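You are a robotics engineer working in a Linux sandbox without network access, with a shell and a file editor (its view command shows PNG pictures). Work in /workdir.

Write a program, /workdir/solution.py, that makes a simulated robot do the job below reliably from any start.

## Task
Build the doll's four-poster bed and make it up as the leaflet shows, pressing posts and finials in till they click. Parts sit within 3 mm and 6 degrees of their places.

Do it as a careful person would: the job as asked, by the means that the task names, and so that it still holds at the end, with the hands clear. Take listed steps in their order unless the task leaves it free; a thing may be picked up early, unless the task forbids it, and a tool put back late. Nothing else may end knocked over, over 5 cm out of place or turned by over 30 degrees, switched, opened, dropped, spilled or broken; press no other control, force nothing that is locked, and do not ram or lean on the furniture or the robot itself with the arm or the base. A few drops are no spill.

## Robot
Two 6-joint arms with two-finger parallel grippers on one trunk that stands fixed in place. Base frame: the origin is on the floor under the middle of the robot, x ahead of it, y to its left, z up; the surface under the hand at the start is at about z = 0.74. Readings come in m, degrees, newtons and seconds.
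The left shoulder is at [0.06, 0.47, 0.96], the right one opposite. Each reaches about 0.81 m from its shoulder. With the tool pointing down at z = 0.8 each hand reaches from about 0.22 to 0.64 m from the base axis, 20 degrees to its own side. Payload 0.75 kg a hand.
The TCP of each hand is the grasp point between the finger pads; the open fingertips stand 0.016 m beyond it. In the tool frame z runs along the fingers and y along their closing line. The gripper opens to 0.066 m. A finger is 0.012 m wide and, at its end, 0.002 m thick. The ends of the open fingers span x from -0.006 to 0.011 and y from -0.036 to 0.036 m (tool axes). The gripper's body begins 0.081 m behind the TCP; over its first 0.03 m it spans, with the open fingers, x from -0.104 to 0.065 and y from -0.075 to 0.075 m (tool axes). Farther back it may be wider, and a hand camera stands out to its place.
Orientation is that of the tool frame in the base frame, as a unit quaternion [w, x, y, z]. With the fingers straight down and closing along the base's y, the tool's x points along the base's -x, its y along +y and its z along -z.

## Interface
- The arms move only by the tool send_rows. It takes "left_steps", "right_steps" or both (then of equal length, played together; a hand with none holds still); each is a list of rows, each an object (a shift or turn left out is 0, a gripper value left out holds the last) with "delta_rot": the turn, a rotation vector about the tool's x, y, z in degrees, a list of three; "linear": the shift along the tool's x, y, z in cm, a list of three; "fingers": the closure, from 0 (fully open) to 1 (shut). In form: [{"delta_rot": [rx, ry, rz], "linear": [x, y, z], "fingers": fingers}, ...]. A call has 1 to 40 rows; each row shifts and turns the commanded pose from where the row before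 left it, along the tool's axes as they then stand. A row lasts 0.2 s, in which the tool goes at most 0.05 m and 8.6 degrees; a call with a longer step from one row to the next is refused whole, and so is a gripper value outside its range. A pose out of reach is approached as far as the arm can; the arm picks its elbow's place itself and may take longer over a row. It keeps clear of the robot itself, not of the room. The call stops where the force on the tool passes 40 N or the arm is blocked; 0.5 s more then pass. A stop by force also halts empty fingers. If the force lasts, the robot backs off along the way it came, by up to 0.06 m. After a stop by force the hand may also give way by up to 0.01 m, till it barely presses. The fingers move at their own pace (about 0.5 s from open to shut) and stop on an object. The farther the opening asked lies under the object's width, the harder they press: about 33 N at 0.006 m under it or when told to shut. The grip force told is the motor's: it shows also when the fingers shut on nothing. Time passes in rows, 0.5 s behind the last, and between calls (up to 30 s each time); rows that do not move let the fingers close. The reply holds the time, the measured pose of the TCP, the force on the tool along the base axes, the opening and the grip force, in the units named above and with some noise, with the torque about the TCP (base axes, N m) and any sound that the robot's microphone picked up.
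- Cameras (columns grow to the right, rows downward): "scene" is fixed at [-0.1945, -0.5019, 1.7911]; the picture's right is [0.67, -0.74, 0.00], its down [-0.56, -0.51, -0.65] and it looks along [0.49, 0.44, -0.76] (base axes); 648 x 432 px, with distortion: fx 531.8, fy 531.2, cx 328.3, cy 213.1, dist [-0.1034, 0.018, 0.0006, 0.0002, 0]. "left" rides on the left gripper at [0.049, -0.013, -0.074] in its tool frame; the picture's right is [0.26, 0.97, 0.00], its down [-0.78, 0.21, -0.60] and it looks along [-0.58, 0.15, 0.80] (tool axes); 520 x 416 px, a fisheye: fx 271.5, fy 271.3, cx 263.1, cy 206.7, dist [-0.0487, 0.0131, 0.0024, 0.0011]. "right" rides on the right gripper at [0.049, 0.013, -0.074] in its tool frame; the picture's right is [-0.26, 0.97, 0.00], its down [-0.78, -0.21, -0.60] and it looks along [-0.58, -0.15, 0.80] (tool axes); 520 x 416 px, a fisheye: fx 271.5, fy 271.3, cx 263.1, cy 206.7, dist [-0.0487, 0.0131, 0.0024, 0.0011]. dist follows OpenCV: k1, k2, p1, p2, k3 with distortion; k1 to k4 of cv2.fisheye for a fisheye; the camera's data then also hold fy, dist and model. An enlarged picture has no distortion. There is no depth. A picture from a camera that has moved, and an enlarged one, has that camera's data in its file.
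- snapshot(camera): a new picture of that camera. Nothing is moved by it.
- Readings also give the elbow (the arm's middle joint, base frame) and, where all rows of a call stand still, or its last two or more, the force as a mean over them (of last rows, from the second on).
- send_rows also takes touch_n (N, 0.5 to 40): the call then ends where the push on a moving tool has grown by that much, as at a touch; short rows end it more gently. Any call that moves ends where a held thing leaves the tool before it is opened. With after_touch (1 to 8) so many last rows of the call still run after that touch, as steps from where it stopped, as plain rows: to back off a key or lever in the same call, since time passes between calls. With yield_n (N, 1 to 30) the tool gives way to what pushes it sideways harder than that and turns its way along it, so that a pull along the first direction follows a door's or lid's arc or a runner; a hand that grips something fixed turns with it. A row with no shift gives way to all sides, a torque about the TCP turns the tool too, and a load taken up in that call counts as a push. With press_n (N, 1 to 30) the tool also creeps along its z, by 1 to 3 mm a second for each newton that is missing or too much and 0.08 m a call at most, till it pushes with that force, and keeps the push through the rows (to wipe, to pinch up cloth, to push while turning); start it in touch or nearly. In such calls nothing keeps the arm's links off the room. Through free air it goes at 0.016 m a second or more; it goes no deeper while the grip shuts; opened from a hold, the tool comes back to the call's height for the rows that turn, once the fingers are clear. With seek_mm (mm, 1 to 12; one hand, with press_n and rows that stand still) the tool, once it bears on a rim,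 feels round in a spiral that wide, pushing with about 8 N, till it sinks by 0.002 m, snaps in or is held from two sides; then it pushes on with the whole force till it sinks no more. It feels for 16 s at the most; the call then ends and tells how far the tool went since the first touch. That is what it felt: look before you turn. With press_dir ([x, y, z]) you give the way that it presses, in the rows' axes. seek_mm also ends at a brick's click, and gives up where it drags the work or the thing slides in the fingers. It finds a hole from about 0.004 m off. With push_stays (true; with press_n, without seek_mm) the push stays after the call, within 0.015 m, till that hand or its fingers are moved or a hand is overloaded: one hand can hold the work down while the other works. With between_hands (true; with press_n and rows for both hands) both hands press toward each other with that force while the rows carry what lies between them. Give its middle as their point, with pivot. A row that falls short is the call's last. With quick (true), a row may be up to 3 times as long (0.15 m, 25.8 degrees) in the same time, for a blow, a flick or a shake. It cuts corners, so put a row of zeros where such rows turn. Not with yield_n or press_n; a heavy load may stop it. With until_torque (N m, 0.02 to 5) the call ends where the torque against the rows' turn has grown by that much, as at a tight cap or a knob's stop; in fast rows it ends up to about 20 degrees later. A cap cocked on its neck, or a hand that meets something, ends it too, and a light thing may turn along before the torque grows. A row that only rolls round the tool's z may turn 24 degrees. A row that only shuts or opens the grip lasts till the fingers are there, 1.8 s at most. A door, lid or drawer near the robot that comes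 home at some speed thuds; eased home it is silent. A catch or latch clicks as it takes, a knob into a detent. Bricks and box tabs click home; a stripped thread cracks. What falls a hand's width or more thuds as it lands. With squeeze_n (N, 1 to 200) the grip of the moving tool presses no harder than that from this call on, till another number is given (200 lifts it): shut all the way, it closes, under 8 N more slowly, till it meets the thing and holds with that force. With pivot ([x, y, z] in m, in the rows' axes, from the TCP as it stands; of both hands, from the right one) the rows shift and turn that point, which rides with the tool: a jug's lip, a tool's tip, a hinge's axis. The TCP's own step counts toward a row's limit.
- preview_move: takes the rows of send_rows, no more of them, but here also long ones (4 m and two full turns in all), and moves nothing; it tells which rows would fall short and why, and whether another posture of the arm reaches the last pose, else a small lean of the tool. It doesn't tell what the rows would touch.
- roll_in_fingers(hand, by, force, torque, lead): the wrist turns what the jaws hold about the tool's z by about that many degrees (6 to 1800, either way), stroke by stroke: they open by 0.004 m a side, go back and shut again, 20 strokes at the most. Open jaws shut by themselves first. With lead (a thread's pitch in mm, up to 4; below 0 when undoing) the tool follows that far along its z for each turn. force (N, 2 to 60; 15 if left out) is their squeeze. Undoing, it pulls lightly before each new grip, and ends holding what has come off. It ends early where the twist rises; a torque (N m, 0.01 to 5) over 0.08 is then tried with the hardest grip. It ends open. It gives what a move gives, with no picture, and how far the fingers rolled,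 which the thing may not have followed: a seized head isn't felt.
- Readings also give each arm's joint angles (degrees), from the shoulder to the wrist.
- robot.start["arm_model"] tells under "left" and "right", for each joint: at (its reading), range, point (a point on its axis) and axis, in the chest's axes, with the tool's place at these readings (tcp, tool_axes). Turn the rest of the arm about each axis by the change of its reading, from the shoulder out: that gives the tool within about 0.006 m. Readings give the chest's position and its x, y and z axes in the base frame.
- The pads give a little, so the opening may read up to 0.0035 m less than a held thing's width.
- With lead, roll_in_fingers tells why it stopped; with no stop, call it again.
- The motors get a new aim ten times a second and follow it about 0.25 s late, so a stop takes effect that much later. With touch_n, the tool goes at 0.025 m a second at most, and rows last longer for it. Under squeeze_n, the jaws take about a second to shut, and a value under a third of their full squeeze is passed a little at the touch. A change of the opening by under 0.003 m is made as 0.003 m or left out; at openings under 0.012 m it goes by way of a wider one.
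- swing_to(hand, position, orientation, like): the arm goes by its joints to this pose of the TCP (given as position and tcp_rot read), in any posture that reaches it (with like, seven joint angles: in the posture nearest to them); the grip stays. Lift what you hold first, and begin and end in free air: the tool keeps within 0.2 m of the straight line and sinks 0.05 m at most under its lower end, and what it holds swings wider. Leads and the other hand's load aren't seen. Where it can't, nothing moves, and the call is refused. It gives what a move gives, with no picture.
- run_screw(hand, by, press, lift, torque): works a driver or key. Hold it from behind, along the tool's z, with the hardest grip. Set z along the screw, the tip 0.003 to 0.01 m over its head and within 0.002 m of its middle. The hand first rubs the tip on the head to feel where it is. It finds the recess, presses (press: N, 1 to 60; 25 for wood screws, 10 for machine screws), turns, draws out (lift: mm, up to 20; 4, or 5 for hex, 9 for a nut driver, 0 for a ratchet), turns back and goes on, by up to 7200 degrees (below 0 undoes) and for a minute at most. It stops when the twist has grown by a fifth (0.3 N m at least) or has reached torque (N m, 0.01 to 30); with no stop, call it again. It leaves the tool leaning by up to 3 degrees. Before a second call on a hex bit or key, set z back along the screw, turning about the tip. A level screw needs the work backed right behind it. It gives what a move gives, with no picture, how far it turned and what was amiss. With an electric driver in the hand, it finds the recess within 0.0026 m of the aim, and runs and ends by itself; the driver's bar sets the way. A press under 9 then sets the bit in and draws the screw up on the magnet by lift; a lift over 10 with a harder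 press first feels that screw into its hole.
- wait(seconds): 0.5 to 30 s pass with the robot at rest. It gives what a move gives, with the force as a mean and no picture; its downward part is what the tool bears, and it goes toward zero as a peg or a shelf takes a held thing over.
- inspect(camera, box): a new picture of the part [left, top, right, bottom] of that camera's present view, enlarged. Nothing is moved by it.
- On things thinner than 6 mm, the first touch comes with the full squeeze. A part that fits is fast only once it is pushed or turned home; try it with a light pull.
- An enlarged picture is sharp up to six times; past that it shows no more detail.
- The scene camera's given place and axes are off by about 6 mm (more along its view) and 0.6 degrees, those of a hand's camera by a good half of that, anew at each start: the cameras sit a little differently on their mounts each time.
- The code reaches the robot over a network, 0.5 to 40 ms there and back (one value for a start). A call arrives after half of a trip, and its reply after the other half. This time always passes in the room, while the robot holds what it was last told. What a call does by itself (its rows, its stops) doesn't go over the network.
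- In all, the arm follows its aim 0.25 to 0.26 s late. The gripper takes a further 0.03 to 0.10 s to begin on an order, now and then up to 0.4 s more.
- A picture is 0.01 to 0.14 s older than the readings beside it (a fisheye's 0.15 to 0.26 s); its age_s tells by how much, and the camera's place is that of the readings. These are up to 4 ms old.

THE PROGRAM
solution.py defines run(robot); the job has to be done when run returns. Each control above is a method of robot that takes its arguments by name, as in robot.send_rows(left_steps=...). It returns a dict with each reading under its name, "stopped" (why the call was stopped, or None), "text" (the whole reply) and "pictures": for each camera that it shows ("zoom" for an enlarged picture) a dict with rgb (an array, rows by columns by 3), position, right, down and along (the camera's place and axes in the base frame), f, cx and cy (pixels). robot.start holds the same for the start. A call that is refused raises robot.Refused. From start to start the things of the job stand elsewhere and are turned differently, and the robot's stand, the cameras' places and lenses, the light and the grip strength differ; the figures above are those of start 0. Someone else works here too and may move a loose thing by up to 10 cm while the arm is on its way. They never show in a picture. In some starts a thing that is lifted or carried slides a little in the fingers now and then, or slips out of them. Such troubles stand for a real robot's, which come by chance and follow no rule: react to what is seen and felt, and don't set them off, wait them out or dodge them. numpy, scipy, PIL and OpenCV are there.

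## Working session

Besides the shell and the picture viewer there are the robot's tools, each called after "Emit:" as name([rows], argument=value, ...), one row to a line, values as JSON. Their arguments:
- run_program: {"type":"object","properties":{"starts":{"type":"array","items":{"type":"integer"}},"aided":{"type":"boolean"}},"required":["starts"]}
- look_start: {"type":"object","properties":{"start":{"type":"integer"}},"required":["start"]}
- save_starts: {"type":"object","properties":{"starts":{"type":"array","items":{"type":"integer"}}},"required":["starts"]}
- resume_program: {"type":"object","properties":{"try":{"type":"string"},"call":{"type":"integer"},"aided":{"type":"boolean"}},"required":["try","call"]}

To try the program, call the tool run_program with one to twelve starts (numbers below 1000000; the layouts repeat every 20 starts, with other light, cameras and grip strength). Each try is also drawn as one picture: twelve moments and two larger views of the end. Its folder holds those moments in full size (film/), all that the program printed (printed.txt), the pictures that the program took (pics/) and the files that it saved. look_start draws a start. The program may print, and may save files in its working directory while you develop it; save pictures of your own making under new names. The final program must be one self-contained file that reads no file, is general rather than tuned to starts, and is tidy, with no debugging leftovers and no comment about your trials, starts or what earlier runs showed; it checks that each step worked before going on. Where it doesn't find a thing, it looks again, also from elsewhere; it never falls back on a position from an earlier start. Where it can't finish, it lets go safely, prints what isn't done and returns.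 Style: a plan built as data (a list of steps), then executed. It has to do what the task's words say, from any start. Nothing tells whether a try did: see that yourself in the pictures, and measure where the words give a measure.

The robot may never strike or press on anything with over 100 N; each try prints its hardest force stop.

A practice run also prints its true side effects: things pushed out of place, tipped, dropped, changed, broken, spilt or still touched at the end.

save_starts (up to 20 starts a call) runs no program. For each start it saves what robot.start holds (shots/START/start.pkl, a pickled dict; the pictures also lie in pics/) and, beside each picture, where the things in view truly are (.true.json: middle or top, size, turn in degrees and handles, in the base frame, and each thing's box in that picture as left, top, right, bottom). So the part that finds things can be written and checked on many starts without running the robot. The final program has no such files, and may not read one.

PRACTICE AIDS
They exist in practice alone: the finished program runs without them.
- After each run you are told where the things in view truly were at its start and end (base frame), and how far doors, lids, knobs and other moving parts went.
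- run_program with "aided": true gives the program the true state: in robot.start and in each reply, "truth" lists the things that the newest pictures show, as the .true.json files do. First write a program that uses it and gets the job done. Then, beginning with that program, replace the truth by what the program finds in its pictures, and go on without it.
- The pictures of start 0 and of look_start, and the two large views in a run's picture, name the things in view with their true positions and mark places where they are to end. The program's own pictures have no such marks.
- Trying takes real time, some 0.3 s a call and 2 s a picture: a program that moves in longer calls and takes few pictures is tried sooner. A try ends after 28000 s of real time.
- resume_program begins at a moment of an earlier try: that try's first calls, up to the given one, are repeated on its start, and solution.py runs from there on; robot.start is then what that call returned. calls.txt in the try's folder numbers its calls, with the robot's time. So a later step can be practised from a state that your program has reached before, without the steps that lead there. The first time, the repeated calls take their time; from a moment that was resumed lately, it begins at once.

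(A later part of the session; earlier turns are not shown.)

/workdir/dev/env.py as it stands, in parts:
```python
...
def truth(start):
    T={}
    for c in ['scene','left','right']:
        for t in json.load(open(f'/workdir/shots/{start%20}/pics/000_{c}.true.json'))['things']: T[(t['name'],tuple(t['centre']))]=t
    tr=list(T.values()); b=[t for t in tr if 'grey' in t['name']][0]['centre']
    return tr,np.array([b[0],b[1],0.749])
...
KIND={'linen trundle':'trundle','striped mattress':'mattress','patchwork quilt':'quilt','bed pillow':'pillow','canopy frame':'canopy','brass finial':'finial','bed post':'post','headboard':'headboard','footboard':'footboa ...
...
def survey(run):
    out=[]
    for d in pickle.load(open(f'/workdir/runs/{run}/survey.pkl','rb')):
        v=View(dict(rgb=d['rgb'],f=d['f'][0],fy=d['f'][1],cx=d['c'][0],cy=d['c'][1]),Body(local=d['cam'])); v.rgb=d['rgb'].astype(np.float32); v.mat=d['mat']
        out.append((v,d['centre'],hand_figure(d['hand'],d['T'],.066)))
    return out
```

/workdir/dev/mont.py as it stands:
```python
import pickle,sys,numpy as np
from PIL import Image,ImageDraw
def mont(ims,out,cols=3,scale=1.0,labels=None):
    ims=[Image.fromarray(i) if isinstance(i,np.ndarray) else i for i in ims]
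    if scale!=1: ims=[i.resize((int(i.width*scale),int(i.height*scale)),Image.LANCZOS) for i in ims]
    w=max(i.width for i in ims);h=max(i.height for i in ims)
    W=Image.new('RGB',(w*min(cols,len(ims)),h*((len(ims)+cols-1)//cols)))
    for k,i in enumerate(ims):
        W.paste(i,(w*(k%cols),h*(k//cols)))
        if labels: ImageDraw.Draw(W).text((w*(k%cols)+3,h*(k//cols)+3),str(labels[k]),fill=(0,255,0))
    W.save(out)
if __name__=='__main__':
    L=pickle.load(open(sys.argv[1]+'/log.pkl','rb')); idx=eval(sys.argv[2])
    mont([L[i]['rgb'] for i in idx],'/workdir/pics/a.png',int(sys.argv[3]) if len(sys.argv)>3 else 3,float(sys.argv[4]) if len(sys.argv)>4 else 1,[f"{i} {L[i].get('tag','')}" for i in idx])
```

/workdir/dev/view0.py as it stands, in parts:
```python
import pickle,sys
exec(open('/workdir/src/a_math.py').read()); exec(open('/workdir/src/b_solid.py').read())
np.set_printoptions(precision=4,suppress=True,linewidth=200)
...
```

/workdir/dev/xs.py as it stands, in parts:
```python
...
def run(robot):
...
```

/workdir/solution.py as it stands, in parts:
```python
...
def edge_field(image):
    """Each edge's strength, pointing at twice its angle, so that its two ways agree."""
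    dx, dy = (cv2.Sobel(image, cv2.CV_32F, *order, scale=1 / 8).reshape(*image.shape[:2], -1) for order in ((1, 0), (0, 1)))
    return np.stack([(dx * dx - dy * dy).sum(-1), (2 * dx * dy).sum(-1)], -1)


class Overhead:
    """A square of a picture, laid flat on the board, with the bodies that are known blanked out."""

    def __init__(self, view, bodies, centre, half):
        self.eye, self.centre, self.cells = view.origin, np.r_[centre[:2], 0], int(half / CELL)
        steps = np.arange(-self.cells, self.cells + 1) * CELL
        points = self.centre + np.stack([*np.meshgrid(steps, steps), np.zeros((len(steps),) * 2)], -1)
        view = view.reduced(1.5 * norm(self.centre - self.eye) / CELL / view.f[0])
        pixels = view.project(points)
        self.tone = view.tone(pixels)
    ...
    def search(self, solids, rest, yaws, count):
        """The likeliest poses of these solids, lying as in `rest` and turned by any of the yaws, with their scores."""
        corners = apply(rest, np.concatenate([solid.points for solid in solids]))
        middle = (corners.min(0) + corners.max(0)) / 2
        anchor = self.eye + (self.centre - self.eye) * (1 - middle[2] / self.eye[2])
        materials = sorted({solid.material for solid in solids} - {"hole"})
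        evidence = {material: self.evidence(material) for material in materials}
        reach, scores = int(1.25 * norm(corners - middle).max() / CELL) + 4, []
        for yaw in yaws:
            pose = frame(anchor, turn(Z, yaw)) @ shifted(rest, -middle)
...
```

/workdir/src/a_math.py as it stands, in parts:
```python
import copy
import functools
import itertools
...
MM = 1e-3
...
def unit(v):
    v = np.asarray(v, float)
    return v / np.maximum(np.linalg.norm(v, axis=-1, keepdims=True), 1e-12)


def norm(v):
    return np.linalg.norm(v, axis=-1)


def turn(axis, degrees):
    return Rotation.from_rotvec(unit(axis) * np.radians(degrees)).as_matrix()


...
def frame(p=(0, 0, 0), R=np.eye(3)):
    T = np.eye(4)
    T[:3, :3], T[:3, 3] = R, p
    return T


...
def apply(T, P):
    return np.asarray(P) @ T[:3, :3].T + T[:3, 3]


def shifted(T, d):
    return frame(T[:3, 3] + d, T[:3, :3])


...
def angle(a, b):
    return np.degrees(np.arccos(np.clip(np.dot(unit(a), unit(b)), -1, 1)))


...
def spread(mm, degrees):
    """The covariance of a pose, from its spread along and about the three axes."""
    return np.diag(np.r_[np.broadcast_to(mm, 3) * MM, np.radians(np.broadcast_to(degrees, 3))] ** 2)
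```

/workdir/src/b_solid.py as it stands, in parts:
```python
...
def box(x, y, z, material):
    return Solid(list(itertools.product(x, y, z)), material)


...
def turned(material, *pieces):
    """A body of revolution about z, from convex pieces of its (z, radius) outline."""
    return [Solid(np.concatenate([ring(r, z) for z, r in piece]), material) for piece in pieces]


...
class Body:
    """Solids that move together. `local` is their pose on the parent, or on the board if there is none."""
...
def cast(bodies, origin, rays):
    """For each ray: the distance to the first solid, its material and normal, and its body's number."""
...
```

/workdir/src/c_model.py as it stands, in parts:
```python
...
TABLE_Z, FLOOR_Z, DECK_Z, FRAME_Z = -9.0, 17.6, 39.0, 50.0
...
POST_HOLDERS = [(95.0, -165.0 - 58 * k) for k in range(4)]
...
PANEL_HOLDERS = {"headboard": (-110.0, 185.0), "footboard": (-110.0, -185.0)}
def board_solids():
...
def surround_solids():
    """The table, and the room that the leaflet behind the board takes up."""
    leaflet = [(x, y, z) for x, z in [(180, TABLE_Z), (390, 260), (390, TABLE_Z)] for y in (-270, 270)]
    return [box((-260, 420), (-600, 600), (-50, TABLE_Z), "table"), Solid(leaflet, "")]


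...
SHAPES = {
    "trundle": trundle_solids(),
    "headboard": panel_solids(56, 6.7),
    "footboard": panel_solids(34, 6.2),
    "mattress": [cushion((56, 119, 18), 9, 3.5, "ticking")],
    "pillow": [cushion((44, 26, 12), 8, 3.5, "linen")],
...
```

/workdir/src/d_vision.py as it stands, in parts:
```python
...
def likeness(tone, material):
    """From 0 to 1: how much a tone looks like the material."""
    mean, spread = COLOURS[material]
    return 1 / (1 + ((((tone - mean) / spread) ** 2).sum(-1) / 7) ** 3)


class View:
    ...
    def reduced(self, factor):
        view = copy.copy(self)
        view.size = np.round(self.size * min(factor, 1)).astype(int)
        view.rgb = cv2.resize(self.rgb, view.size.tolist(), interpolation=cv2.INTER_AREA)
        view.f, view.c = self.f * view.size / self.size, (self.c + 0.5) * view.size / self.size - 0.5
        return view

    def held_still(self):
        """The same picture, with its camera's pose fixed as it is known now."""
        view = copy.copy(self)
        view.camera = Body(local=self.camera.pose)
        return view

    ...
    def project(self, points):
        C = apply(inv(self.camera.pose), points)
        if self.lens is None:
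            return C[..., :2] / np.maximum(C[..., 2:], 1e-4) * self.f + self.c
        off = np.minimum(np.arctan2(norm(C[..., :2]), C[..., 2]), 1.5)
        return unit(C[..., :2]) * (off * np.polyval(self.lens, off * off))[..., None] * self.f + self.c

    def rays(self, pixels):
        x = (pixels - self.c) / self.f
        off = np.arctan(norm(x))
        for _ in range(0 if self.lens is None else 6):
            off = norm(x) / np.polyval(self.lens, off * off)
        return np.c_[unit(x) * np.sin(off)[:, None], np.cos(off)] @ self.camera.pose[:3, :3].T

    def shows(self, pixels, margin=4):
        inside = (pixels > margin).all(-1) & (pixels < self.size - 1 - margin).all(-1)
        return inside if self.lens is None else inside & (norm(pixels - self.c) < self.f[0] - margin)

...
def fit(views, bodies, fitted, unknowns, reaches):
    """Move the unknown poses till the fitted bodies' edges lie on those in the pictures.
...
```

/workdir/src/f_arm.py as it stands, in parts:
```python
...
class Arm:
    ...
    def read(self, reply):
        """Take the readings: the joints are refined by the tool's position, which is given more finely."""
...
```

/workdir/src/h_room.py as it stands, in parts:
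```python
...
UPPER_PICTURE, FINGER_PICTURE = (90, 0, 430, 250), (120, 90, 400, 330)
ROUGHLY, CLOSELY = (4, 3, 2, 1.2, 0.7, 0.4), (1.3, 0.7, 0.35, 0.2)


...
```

View /workdir/pics/a.png

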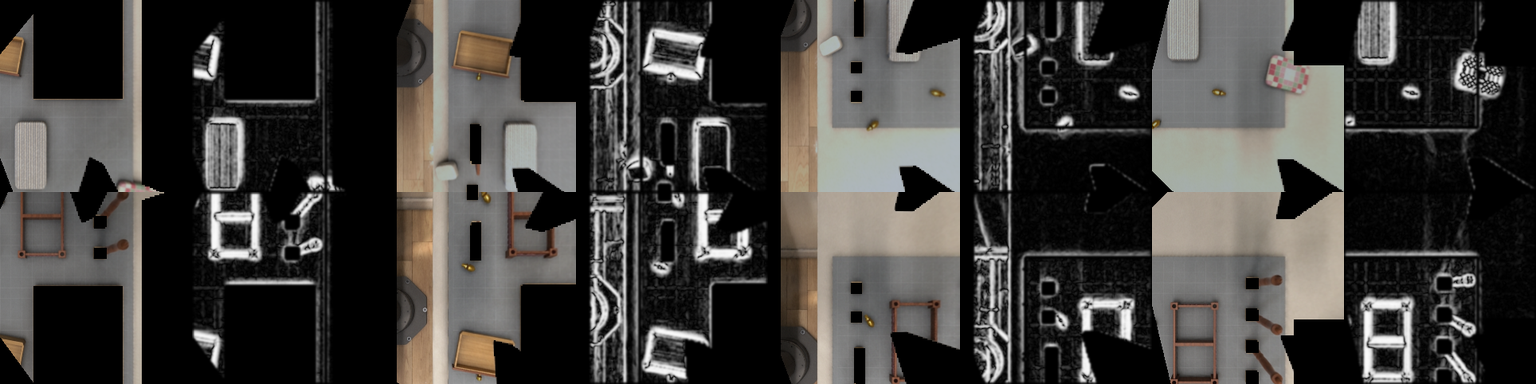

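```bash
cd /workdir; cat > src/g_find.py <<'E'


# ---------------------------------------------------------------- finding things whose place is not known
CELL = 1.6 * MM
ROUGHLY, CLOSELY = (4, 3, 2, 1.2, 0.7, 0.4), (1.3, 0.7, 0.35, 0.2)


def edge_field(image):
    """Each edge's strength, pointing at twice its angle, so that its two ways agree."""
    dx, dy = (cv2.Sobel(image, cv2.CV_32F, *order, scale=1 / 8).reshape(*image.shape[:2], -1) for order in ((1, 0), (0, 1)))
    return np.stack([(dx * dx - dy * dy).sum(-1), (2 * dx * dy).sum(-1)], -1)


class Overhead:
    """A square of a picture, laid flat on the board, with the bodies that are known blanked out."""

    def __init__(self, view, bodies, centre, half):
        self.view, self.eye, self.centre, self.cells = view.held_still(), view.origin, np.r_[centre[:2], 0], int(half / CELL)
        steps = np.arange(-self.cells, self.cells + 1) * CELL
        points = self.centre + np.stack([*np.meshgrid(steps, steps), np.zeros((len(steps),) * 2)], -1)
        view = view.reduced(1.5 * norm(self.centre - self.eye) / CELL / view.f[0])
        pixels = view.project(points)
        self.tone = view.tone(pixels)
        material = cast(bodies, self.eye, unit(points[::2, ::2] - self.eye).reshape(-1, 3))[1].reshape(self.cells + 1, -1)
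        material = material.repeat(2, 0).repeat(2, 1)[:-1, :-1]
        self.free = view.shows(pixels) & np.isin(material, ("mat", "table"))
        self.table = material == "table"
        field = edge_field((self.tone * [2, 1.5, 1]).astype(np.float32))
        self.edges = field / (norm(field) + 0.06 ** 2)[..., None]

    def draw(self, solids, pose, reach, value):
        """A picture of this size round the middle, with each solid filled with its value."""
        image = np.zeros((2 * reach + 1,) * 2, np.uint8)
        for solid in sorted(solids, key=lambda solid: solid.points[:, 2].max()):
            points = apply(pose, solid.points)
            flat = self.eye + (points - self.eye) * (self.eye[2] / (self.eye[2] - points[:, 2:]))
            cells = (flat - self.centre)[:, :2] / CELL + reach
            cv2.fillConvexPoly(image, cv2.convexHull((16 * cells).astype(np.int32)), value(solid), shift=4)
        return image

    def blank(self, body):
        self.free &= cv2.dilate(self.draw(body.solids, body.pose, self.cells, lambda solid: 1), np.ones((3, 3))) == 0

    def search(self, solids, rest, yaws, count):
        """The likeliest poses of these solids, lying as in `rest` and turned by any of the yaws, with their scores."""
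        solids = [solid for solid in solids if solid.material != "hole"]
        corners = apply(rest, np.concatenate([solid.points for solid in solids]))
        middle = (corners.min(0) + corners.max(0)) / 2

        def pose_at(spot, yaw):
            return frame(self.eye + (spot - self.eye) * (1 - middle[2] / self.eye[2]), turn(Z, yaw)) @ shifted(rest, -middle)

        materials = sorted({solid.material for solid in solids})
        ground = np.where(self.table, likeness(self.tone, "table"), likeness(self.tone, "mat"))
        inner = sum(ndimage.binary_erosion(self.free & side, iterations=2) for side in (self.table, ~self.table))
        maps = [cv2.GaussianBlur((self.edges[..., k] * inner).astype(np.float32), (0, 0), 1.2) for k in (0, 1)]
        maps += [((likeness(self.tone, material) - 0.5 * ground) * self.free).astype(np.float32) for material in materials]
        reach, scores = int(1.2 * norm(corners - middle).max() / CELL) + 4, []
        for yaw in yaws:
            stencil = self.draw(solids, pose_at(self.centre, yaw), reach, lambda solid: materials.index(solid.material) + 1)
            shape = (stencil > 0).astype(np.float32)
            rim = cv2.dilate(shape, np.ones((7, 7))) - cv2.dilate(shape, np.ones((3, 3)))
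            edges = edge_field(cv2.GaussianBlur(shape, (0, 0), 0.8))
            kernels = [1.5 * edges[..., k] / norm(edges).sum() for k in (0, 1)]
            kernels += [own - 0.6 * own.sum() * rim / rim.sum() for k in range(len(materials))
                        for own in [(stencil == k + 1) / shape.sum()]]
            scores.append(sum(cv2.filter2D(a, -1, b.astype(np.float32), borderType=cv2.BORDER_CONSTANT)
                              for a, b in zip(maps, kernels)))
        best, turned_by = np.max(scores, 0), np.argmax(scores, 0)
        peaks = np.argwhere(best == ndimage.maximum_filter(best, max(reach // 2, 9)))
        peaks = peaks[np.argsort(-best[tuple(peaks.T)])[:count]]
        return [(best[i, j], pose_at(self.centre + CELL * np.array([j - self.cells, i - self.cells, 0]), yaws[turned_by[i, j]]))
                for i, j in peaks]


class Part(Body):
    """A piece of the kit. `doubt` is the covariance of its local pose."""

    def __init__(self, kind):
        super().__init__(SHAPES[kind])
        self.kind, self.doubt, self.placed = kind, None, False
        self.corners = np.concatenate([solid.points for solid in self.solids])
        self.middle = (self.corners.min(0) + self.corners.max(0)) / 2

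    @property
    def centre(self):
        return apply(self.pose, self.middle)

    def unsure(self, mm, degrees):
        """A covariance for the part's pose, from how far its middle may be off and how far it may be turned."""
        lever = np.eye(6)
        lever[:3, 3:] = np.cross(np.eye(3), self.local[:3, :3] @ self.middle)
        return lever @ spread(mm, degrees) @ lever.T


def colour_match(view, bodies, part):
    """How well the picture's colours fit the part where it should show, from 0 to 1, and on how many points."""
    pixels = view.project(apply(part.pose, part.corners))
    grid = np.stack(np.meshgrid(*np.linspace(pixels.min(0), pixels.max(0), 24).T), -1).reshape(-1, 2)
    grid = grid[view.shows(grid)]
    if not len(grid):
        return 0, 0
    _, material, _, owner = cast(bodies, view.origin, view.rays(grid))
    tone, own = view.tone(grid[None])[0], owner == bodies.index(part)
    return sum(likeness(tone[own & (material == name)], name).sum() for name in set(material[own])), own.sum()


def merit(views, bodies, part, counts):
    """From 0 to 1: how well the pictures bear out that the part is there."""
    hits, total = counts[part]
    match, points = np.sum([colour_match(view, bodies, part) for view in views], 0)
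    return hits / (total + 8) * (0.6 + 0.4 * match / (points + 1))


def try_pose(views, bodies, part, pose):
    """Fit a part that was seen about here, lying flat or leaning; it is left at the best fit, whose merit is given."""
    middle = apply(pose, part.middle)
    views = [view for view in views if view.shows(view.project(middle), 0)]
    views = sorted(views, key=lambda view: norm(view.origin - middle))[:3]
    bodies = [*(body for body in bodies if body is not part), part]
    on_board = (np.abs(apply(pose, part.corners)[:, :2]) < [0.162, 0.392]).all(1).mean()
    down = (middle - views[0].origin) / (views[0].origin - middle)[2] * -TABLE_Z * MM
    starts = [(shifted(pose, down * (on_board < 0.5)), (6, 6, 0.3), (0.5, 0.5, 15), 1)]
    if 0 < on_board < 1:
        starts.append((shifted(pose, down * 0.4), (6, 6, 4), 15, 0.93))
    if KINDS[part.kind].round:
        half_turn = frame(middle, turn(Z, 180)) @ frame(-middle)
        starts += [(frame(start[:3, 3] - pose[:3, 3]) @ half_turn @ pose, *rest) for start, *rest in starts]
    results = []
    for part.local, mm, degrees, weight in starts:
        doubt = part.unsure(mm, degrees) + (spin_doubt(part) if KINDS[part.kind].round else 0)
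        doubts, counts = fit(views, bodies, [part], {part: doubt}, (1.5, 1, 0.6, 0.35))
        results.append((weight * merit(views, bodies, part, counts), part.local, doubts[part]))
    quality, part.local, part.doubt = max(results, key=lambda result: result[0])
    return quality


def spin_doubt(part):
    return 0


def identify(overheads, bodies, kind, count):
    """Up to so many parts of this kind that the pictures show."""
    step = KINDS[kind].yaw_step
    seen = [entry for overhead in overheads for rest in KINDS[kind].rests
            for entry in overhead.search(SHAPES[kind], rest, range(0, KINDS[kind].yaw_period, step), count + 1)]
    tried, found = [], []
    for score, pose in sorted(seen, key=lambda entry: -entry[0]):
        part = Part(kind)
        middle = apply(pose, part.middle)
        if score > 0.4 and len(tried) < count + 2 and all(norm(middle - other.centre) > 12 * MM for _, other, *_ in tried):
            quality = try_pose([overhead.view for overhead in overheads], bodies, part, pose)
            tried.append((quality * score, part, score, quality))
    for quality, part, *_ in sorted(tried, key=lambda entry: -entry[0]):
        if quality > 0.3 and len(found) < count and all(norm(part.centre - other.centre) > 9 * MM for other in found):
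            found.append(part)
            for overhead in overheads:
                overhead.blank(part)
    identify.tried = tried
    return found
E
python3 - <<'E'
s=open('/workdir/src/h_room.py').read()
s=s.replace("ROUGHLY, CLOSELY = (4, 3, 2, 1.2, 0.7, 0.4), (1.3, 0.7, 0.35, 0.2)\n","")
open('/workdir/src/h_room.py','w').write(s)
s=open('/workdir/src/c_model.py').read()
s=s.replace("box((-260, 420), (-600, 600), (-50, TABLE_Z), \"table\")","box((-200, 420), (-600, 600), (-50, TABLE_Z), \"table\")")
s+='''
FLAT, ON_ITS_SIDE = np.eye(4), frame(6.0 * MM * Z, turn(Y, 90))
Kind = collections.namedtuple("Kind", "rests yaw_period yaw_step round")
KINDS = {
    "trundle": Kind([FLAT], 360, 12, False),
    "canopy": Kind([FLAT], 180, 6, False),
    "quilt": Kind([FLAT], 180, 12, False),
    "mattress": Kind([FLAT], 180, 9, False),
    "pillow": Kind([FLAT], 180, 15, False),
    "finial": Kind([ON_ITS_SIDE], 360, 30, True),
}
'''
open('/workdir/src/c_model.py','w').write(s)
s=open('/workdir/src/a_math.py').read()
s=s.replace("import copy\n","import collections\nimport copy\n")
open('/workdir/src/a_math.py','w').write(s)
E
cat > dev/idtest.py <<'E'
exec(open('/workdir/dev/env.py').read())
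def errs(part,tr,O):
    t=min((t for t in tr if KIND.get(t['name'])==part.kind),key=lambda t:norm(np.array(t['centre'])-O-part.centre)); return (part.centre-(np.array(t['centre'])-O))*1e3,t
def test(run):
    base=[Body(board_solids()),Body(surround_solids())]
    for x,y in POST_HOLDERS: base.append(Body(SHAPES['post'],frame([x*MM,y*MM,0])))
    for k,(x,y) in PANEL_HOLDERS.items(): base.append(Body(SHAPES[k],frame([x*MM,y*MM,0])))
    tr,O=truth(int(run.split('start')[1])); T0=time.time(); S=survey(run)
    OV=[Overhead(v,base+hand,c,.17) for v,c,hand in S]; s=run[4:]; parts=[]
    for kind in('trundle','canopy','quilt','mattress','pillow','finial'):
        F=identify(OV,base,kind,4 if kind=='finial' else 1); base+=F; parts+=F
        g=[(q,sc,m) for q,p,sc,m in identify.tried if norm(errs(p,tr,O)[0])<10]; b=[(q,sc,m) for q,p,sc,m in identify.tried if norm(errs(p,tr,O)[0])>=10]
        s+=f" |{kind[:3]}{len(F)} "+'%.2f*%.2f'%min(g,default=(0,0,0))[1:]+'/%.1f*%.2f'%max(b,default=(0,0,0))[1:]
        for p in F:
            e,t=errs(p,tr,O); R=p.pose[:3,:3]
            if kind=='finial': tl=angle(R[:,2],Z); dy=0
            else: tl=angle(R[:,2],Z); dy=(np.degrees(np.arctan2(R[1,0],R[0,0]))-t['yaw']-90+45)%90-45
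            if norm(e)>2 or abs(tl-t['tilt'])>4 or abs(dy)>2: s+=f" [{e.round(1)} {tl:.0f}/{t['tilt']} {dy:.0f}]"
    print(s,round(time.time()-T0),flush=True)
    pickle.dump([(p.kind,p.local) for p in parts],open(f'/workdir/runs/{run}/found.pkl','wb'))
if __name__=='__main__':
    import multiprocessing as mp
    cv2.setNumThreads(1)
    with mp.Pool(2) as P: P.map(test,sys.argv[1:] or sorted(os.path.basename(os.path.dirname(f)) for f in glob.glob('/workdir/runs/*/survey.pkl')))
E
export OMP_NUM_THREADS=1 OPENBLAS_NUM_THREADS=1; python3 dev/idtest.py
```

```text
start4 |tru1 1.86*0.45/0.7*0.07 |can1 1.31*0.40/0.8*0.13 |qui1 1.01*0.47/1.0*0.48 [[-186.7  -97.7    0.5] 0/12 -14] |mat1 0.00*0.00/0.7*0.70 [[-127.9  111.5   -2.6] 3/0 0] |pil1 0.78*0.39/0.9*0.44 [[133.3  15.3   0. ] 0/29 21] |fin4 1.63*0.54/0.8*0.10 26
start35 |tru1 1.98*0.75/0.6*0.07 |can1 1.70*0.44/0.9*0.18 |qui1 1.37*0.68/1.0*0.40 |mat1 1.01*0.34/0.7*0.65 [[-121.3   75.9   -0. ] 0/0 -36] |pil1 1.69*0.36/0.9*0.57 |fin4 1.26*0.27/0.7*0.08 [[-1.4  2.4  0.1] 91/134 0] 26
start10 |tru1 1.90*0.44/0.6*0.08 |can1 1.93*0.41/0.9*0.11 |qui1 1.47*0.69/0.9*0.68 |mat1 1.07*0.60/0.7*0.52 |pil1 1.19*0.48/0.8*0.44 [[ 0.1  0.5 -0.6] 7/21 8] |fin4 1.95*0.29/0.8*0.08 26
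start0 |tru1 1.96*0.68/0.6*0.04 |can1 1.45*0.28/0.8*0.23 |qui1 0.97*0.40/0.8*0.50 [[-104.1  101.6   -3.5] 5/0 10] |mat0 0.00*0.00/0.7*0.36 |pil1 1.68*0.47/0.8*0.44 |fin4 1.22*0.29/0.9*0.10 [[-3.4 -4.5 -2. ] 90/111 0] 26
start13 |tru1 1.94*0.38/0.7*0.05 |can1 1.35*0.36/0.9*0.13 |qui1 1.23*0.53/1.0*0.38 |mat1 1.05*0.41/0.7*0.46 |pil1 1.47*0.59/0.8*0.40 |fin4 2.04*0.41/0.8*0.13 23
start16 |tru1 2.04*0.68/0.7*0.09 [[ 2.3  2.4 -9.2] 0/0 0] |can1 2.02*0.46/1.0*0.15 |qui1 1.40*0.52/0.9*0.54 |mat1 1.21*0.80/0.7*0.42 |pil1 1.44*0.56/0.9*0.25 |fin4 1.09*0.29/1.8*0.42 [[ 183.9 -130.1    0. ] 90/90 0] [[2.4 0.  0.9] 90/134 0] 24
start21 |tru1 2.04*0.33/0.7*0.06 |can1 1.69*0.39/1.0*0.10 |qui1 1.17*0.80/0.9*0.56 |mat1 1.04*0.52/0.7*0.58 |pil1 1.00*0.51/0.8*0.42 [[ 1.1  1.  -1.4] 8/21 8] |fin4 1.87*0.45/0.7*0.16 25
start34 |tru1 2.13*0.45/0.7*0.07 [[-0.5 -1.3 -2.6] 4/0 1] |can1 1.58*0.42/0.8*0.16 |qui1 1.33*0.57/0.8*0.52 |mat1 0.79*0.55/0.7*0.44 [[ 0.3  1.1 -4.1] 6/0 -2] |pil1 1.79*0.40/0.7*0.25 |fin4 1.73*0.44/0.8*0.20 27
```

```bash
cd /workdir; ls; ls src dev; wc -l src/*.py dev/*.py
```

```text
__pycache__
dev
pics
runs
shots
solution.py
src
start0
dev:
a1.py
base.py
build.sh
col.py
dry.py
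env.py
errfit.py
fin.py
fingfit.py
geofit.py
idtest.py
kin0.py
loc.pkl
loc.py
mont.py
partfit.py
partfit2.py
pick.py
rec.py
scene_poses.pkl
view0.py
x1.py
x2.py
xb.py
xs.py

src:
a_math.py
b_solid.py
c_model.py
d_vision.py
e_kin.py
f_arm.py
g_find.py
h_room.py
    79 src/a_math.py
   134 src/b_solid.py
    93 src/c_model.py
   203 src/d_vision.py
   101 src/e_kin.py
   267 src/f_arm.py
   160 src/g_find.py
   176 src/h_room.py
    17 dev/a1.py
    52 dev/base.py
    15 dev/col.py
    24 dev/dry.py
    34 dev/env.py
    17 dev/errfit.py
    11 dev/fin.py
    50 dev/fingfit.py
    62 dev/geofit.py
    24 dev/idtest.py
    26 dev/kin0.py
    31 dev/loc.py
    14 dev/mont.py
    21 dev/partfit.py
    66 dev/partfit2.py
    27 dev/pick.py
    19 dev/rec.py
    66 dev/view0.py
    13 dev/x1.py
     8 dev/x2.py
    28 dev/xb.py
    13 dev/xs.py
  1851 total
```

```bash
cd /workdir; cat src/a_math.py src/b_solid.py src/c_model.py
```

```text
import collections
import copy
import functools
import itertools

import cv2
import numpy as np
from scipy import ndimage
from scipy.linalg import block_diag
from scipy.spatial import ConvexHull
from scipy.spatial.transform import Rotation

# ---------------------------------------------------------------- frames
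MM = 1e-3
X, Y, Z = np.eye(3)


def unit(v):
    v = np.asarray(v, float)
    return v / np.maximum(np.linalg.norm(v, axis=-1, keepdims=True), 1e-12)


def norm(v):
    return np.linalg.norm(v, axis=-1)


def turn(axis, degrees):
    return Rotation.from_rotvec(unit(axis) * np.radians(degrees)).as_matrix()


def rotvec(R):
    return Rotation.from_matrix(R[:3, :3]).as_rotvec()


def frame(p=(0, 0, 0), R=np.eye(3)):
    T = np.eye(4)
    T[:3, :3], T[:3, 3] = R, p
    return T


def inv(T):
    return frame(-T[:3, :3].T @ T[:3, 3], T[:3, :3].T)


def apply(T, P):
    return np.asarray(P) @ T[:3, :3].T + T[:3, 3]


def shifted(T, d):
    return frame(T[:3, 3] + d, T[:3, :3])


def nudged(T, d):
    """T shifted by d[:3] and turned about its own origin by d[3:], both in the outer axes."""
    return frame(T[:3, 3] + d[:3], Rotation.from_rotvec(d[3:]).as_matrix() @ T[:3, :3])


def gap(A, B):
    """The nudge that takes A to B."""
    return np.r_[B[:3, 3] - A[:3, 3], rotvec(B[:3, :3] @ A[:3, :3].T)]


def between(a, b):
    """The least rotation that takes direction a to direction b."""
    c = np.cross(a, b)
    return turn(c, np.degrees(np.arctan2(norm(c), np.dot(a, b))))


def angle(a, b):
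    return np.degrees(np.arccos(np.clip(np.dot(unit(a), unit(b)), -1, 1)))


def thinned(points, spacing):
    return points[np.unique(np.round(points / spacing), axis=0, return_index=True)[1]]


def spread(mm, degrees):
    """The covariance of a pose, from its spread along and about the three axes."""
    return np.diag(np.r_[np.broadcast_to(mm, 3) * MM, np.radians(np.broadcast_to(degrees, 3))] ** 2)


# ---------------------------------------------------------------- solids and bodies
class Solid:
    """A convex piece of one material, given by its corner points in mm."""

    def __init__(self, points, material):
        self.material = material
        self.points = np.asarray(points, float) * MM
        hull = ConvexHull(self.points)
        planes = hull.equations
        self.planes = planes[np.unique(planes.round(6) + 0.0, axis=0, return_index=True)[1]]
        face, corner = np.nonzero(hull.neighbors > np.arange(len(planes))[:, None])
        sides = np.stack([planes[face, :3], planes[hull.neighbors[face, corner], :3]], 1)
        ends = np.stack([hull.simplices[face, (corner + 1) % 3], hull.simplices[face, (corner + 2) % 3]], 1)
        real = (sides[:, 0] * sides[:, 1]).sum(1) < 0.9999
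        self.ends, self.sides = self.points[ends[real]], sides[real]
        self.centre = (self.points.min(0) + self.points.max(0)) / 2
        self.half, self.radius = self.points.max(0) - self.centre, norm(self.points - self.centre).max()

    def wire(self):
        """Points along the edges."""
        return thinned(np.concatenate([np.linspace(a, b, int(norm(b - a) / 0.003) + 2) for a, b in self.ends]), 1.5 * MM)

    def heights(self, points):
        """How far each point lies outside each face."""
        return points @ self.planes[:, :3].T + self.planes[:, 3]

    def hit(self, origin, rays):
        """Where rays from origin enter the solid (inf if they miss), and the normal there."""
        slope = rays @ self.planes[:, :3].T
        slope[np.abs(slope) < 1e-9] = 1e-9
        t = -(self.planes[:, :3] @ origin + self.planes[:, 3]) / slope
        enter = np.where(slope < 0, t, -np.inf)
        face = enter.argmax(1)
        t_in = enter[np.arange(len(rays)), face]
        inside = (t_in < np.where(slope > 0, t, np.inf).min(1)) & (t_in > 0)
        return np.where(inside, t_in, np.inf), self.planes[face, :3]


def box(x, y, z, material):
    return Solid(list(itertools.product(x, y, z)), material)


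def about(middle, half):
    return middle - half, middle + half


def ring(radius, z, at=(0, 0), n=24):
    a = np.arange(n) * 2 * np.pi / n
    return np.c_[at[0] + radius * np.cos(a), at[1] + radius * np.sin(a), np.full(n, z)]


def bore(at, z, radius):
    """The dark mouth of a round hole."""
    return Solid(np.r_[ring(radius, z, at), ring(radius, z + 0.02, at)], "hole")


def turned(material, *pieces):
    """A body of revolution about z, from convex pieces of its (z, radius) outline."""
    return [Solid(np.concatenate([ring(r, z) for z, r in piece]), material) for piece in pieces]


def cushion(size, corner, edge, material):
    """A box with rounded upright corners and rounded upper and lower edges."""
    points = []
    for a, b in itertools.product(np.radians(np.arange(0, 91, 22.5)), np.radians([0, 30, 60, 90])):
        r = corner - edge + edge * np.cos(b)
        points.append([size[0] / 2 - corner + r * np.cos(a), size[1] / 2 - corner + r * np.sin(a),
                       size[2] / 2 - edge + edge * np.sin(b)])
    signs = np.array(list(itertools.product((-1, 1), repeat=3)))
    return Solid((np.array(points)[:, None] * signs).reshape(-1, 3) + [0, 0, size[2] / 2], material)


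class Body:
    """Solids that move together. `local` is their pose on the parent, or on the board if there is none."""

    def __init__(self, solids=(), local=np.eye(4), parent=None):
        self.solids, self.local, self.parent = solids, local, parent

    @property
    def pose(self):
        return self.parent.pose @ self.local if self.parent else self.local

    def rides_on(self, other):
        return self is other or bool(self.parent and self.parent.rides_on(other))


def cast(bodies, origin, rays):
    """For each ray: the distance to the first solid, its material and normal, and its body's number."""
    depth, normal = np.full(len(rays), np.inf), np.zeros((len(rays), 3))
    material, owner = np.full(len(rays), "", "U10"), np.full(len(rays), -1)
    for number, body in enumerate(bodies):
        R = body.pose[:3, :3]
        o, d = apply(inv(body.pose), origin), rays @ R
        centres = np.array([s.centre for s in body.solids]) - o
        radii = np.array([s.radius for s in body.solids])
        near = (centres ** 2).sum(1)[:, None] - (centres @ d.T) ** 2 < radii[:, None] ** 2
        for solid, row in zip(body.solids, near):
            i = np.flatnonzero(row)
            if len(i):
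                t, n = solid.hit(o, d[i])
                first = t < depth[i]
                i = i[first]
                depth[i], normal[i], material[i], owner[i] = t[first], n[first] @ R.T, solid.material, number
    return depth, material, normal, owner


class Obstacles:
    """Bodies as they stand now, made ready for testing others against them."""

    def __init__(self, bodies):
        self.pieces = [(solid, pose) for body in bodies for pose in [body.pose] for solid in body.solids if solid.material != "hole"]
        poses = np.array([pose for _, pose in self.pieces]).reshape(-1, 4, 4)
        centres, halves = (np.reshape([getattr(solid, name) for solid, _ in self.pieces], (-1, 3, 1)) for name in ("centre", "half"))
        self.centres = (poses[:, :3, :3] @ centres)[..., 0] + poses[:, :3, 3]
        self.halves = (np.abs(poses[:, :3, :3]) @ halves)[..., 0]

    def clearance(self, bodies, enough, least=-np.inf):
        """How far the bodies keep from these, up to `enough`; the search ends once it is under `least`."""
        other, result = Obstacles(bodies), enough
        apart = (np.abs(other.centres[:, None] - self.centres) - other.halves[:, None] - self.halves).max(-1)
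        for i, j in sorted(zip(*np.nonzero(apart < enough)), key=apart.__getitem__):
            (a, A), (b, B) = other.pieces[i], self.pieces[j]
            D = inv(B) @ A
            if b.heights(apply(D, a.points)).min(0).max() < result > a.heights(apply(inv(D), b.points)).min(0).max():
                result = min(result, b.heights(apply(D, a.wire)).max(1).min(), a.heights(apply(inv(D), b.wire)).max(1).min())
                if result < least:
                    break
        return result

    def clear(self, bodies, margin):
        return self.clearance(bodies, margin, margin) >= margin


# ---------------------------------------------------------------- the kit, in mm
# The board's frame: origin in the middle of the mat's top, x away from the robot, z up.
SIDES = (-1, 1)
TABLE_Z, FLOOR_Z, DECK_Z, FRAME_Z = -9.0, 17.6, 39.0, 50.0
BED_X = 75.0
SOCKETS = [(BED_X + 36 * a, 68.0 * b) for a in (1, -1) for b in SIDES]
POST_HOLDERS = [(95.0, -165.0 - 58 * k) for k in range(4)]
FINIAL_STANDS = [(-115.0, a * y) for a in SIDES for y in (275.0, 330.0)]
PANEL_HOLDERS = {"headboard": (-110.0, 185.0), "footboard": (-110.0, -185.0)}


def board_solids():
    solids = [box((-160, 160), (-390, 390), (TABLE_Z, -0.01), "pine"),
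              box((-160, 160), (-390, 390), (-0.01, 0), "mat"),
              box((-25, 133), (-105, 105), (0, FLOOR_Z), "pine"),
              box(about(BED_X, 29.5), (-61, 61), (36.9, DECK_Z), "pine")]
    for x, y in SOCKETS:
        solids += [box(about(x, 6.95), about(y, 6.95), (FLOOR_Z, FRAME_Z), "mahogany"), bore((x, y), FRAME_Z, 4.26)]
    for a in SIDES:
        solids += [box(about(BED_X, 29.05), about(68 * a, 6.95), (34.4, 49.2), "mahogany"),
                   box(about(BED_X, 27.65), about(68 * a, 2.4), (49.2, 49.22), "hole"),
                   box(about(BED_X + 32.25 * a, 2.75), (-61.05, 61.05), (36.9, 47.2), "mahogany"),
                   box(about(BED_X, 32), about(54.8 * a, 3.3), (FLOOR_Z, 36.9), "mahogany")]
    for x, y in PANEL_HOLDERS.values():
        solids.append(box(about(x, 8.2), about(y, 33.8), (0, 13), "pine"))
    for x, y in FINIAL_STANDS:
        solids += [box(about(x, 9.6), about(y, 9.6), (0, 8), "pine"), bore((x, y), 8, 3.7)]
    for x, y in POST_HOLDERS:
        solids += [box(about(x, 10.5), about(y, 10.5), (0, 11.6), "pine"), bore((x, y), 11.6, 4.3)]
    return solids


def surround_solids():
    """The table, and the room that the leaflet behind the board takes up."""
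    leaflet = [(x, y, z) for x, z in [(180, TABLE_Z), (390, 260), (390, TABLE_Z)] for y in (-270, 270)]
    return [box((-200, 420), (-600, 600), (-50, TABLE_Z), "table"), Solid(leaflet, "")]


def trundle_solids():
    solids = [box((-29, -26), (-52, 52), (0.5, 17.5), "mahogany"), box((-26, -23), (-46.3, 46.3), (0, 16.2), "pine"),
              box((-23, 38), (-46.3, 46.3), (0, 1.8), "pine"), box((38, 41), (-46.3, 46.3), (0, 16.2), "pine")]
    for a in SIDES:
        wall = [(-26, 49.2), (-26, 46.3), (38, 49.2), (41, 46.3)]
        solids.append(Solid([(x, a * y, z) for x, y in wall for z in (0, 16.2)], "pine"))
    for x0, x1, r in [(-41, -35, 4.6), (-35, -29, 2.3)]:
        solids.append(Solid(np.r_[ring(r, x0), ring(r, x1)][:, [2, 0, 1]] + [0, 0, 9.3], "brass"))
    return solids


def panel_solids(height, arch):
    outline = [(-1, 0), (1, 0)] + [(a, height - arch * a * a) for a in np.linspace(-1, 1, 9)]
    return [Solid([(x, 26.8 * a, z) for x in (-2, 2) for a, z in outline], "panel")]


def canopy_solids():
    solids = [box((-34.1, 34.1), (-2.9, 2.9), (0.5, 16.9), "mahogany")]
    for a in SIDES:
        solids += [box(about(36 * a, 1.9), (-61.55, 61.55), (0.5, 16), "mahogany"),
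                   box((-29.55, 29.55), about(68 * a, 1.9), (0.5, 16), "mahogany")]
        for b in SIDES:
            solids += [box(about(36 * a, 6.45), about(68 * b, 6.45), (0, 17), "mahogany"),
                       bore((36 * a, 68 * b), 17, 3.62)]
    return solids


SHAPES = {
    "trundle": trundle_solids(),
    "headboard": panel_solids(56, 6.7),
    "footboard": panel_solids(34, 6.2),
    "mattress": [cushion((56, 119, 18), 9, 3.5, "ticking")],
    "pillow": [cushion((44, 26, 12), 8, 3.5, "linen")],
    "quilt": [cushion((56, 82, 9), 9, 3.3, "patchwork")],
    "canopy": canopy_solids(),
    "post": turned("mahogany", [(0, 2.5), (2.5, 3.7), (11.5, 3.7)], [(11.5, 6.3), (17, 6.3), (19.5, 4.1)],
                   [(19.5, 4.1), (29, 5.9), (37, 5.9), (45.5, 4)], [(45.5, 4), (48.5, 5.8), (51.5, 5.8), (54.5, 4.4)],
                   [(54.5, 4.4), (64, 5.3), (82, 5.2), (102, 3.9)], [(102, 3.9), (105.5, 6), (109.5, 6)],
                   [(109.5, 2.9), (115, 2.9), (117.5, 1.5)]),
    "finial": turned("brass", [(0, 1.7), (2.3, 3), (7.2, 3)], [(7.2, 5.4), (9.2, 5.4), (11, 3.4)],
                     [(11, 3.4), (13.3, 5.9), (20.5, 5.9), (24, 3.7), (26.3, 0.7)]),
}

FLAT, ON_ITS_SIDE = np.eye(4), frame(6.0 * MM * Z, turn(Y, 90))
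Kind = collections.namedtuple("Kind", "rests yaw_period yaw_step round")
KINDS = {
    "trundle": Kind([FLAT], 360, 12, False),
    "canopy": Kind([FLAT], 180, 6, False),
    "quilt": Kind([FLAT], 180, 12, False),
    "mattress": Kind([FLAT], 180, 9, False),
    "pillow": Kind([FLAT], 180, 15, False),
    "finial": Kind([ON_ITS_SIDE], 360, 30, True),
}
```

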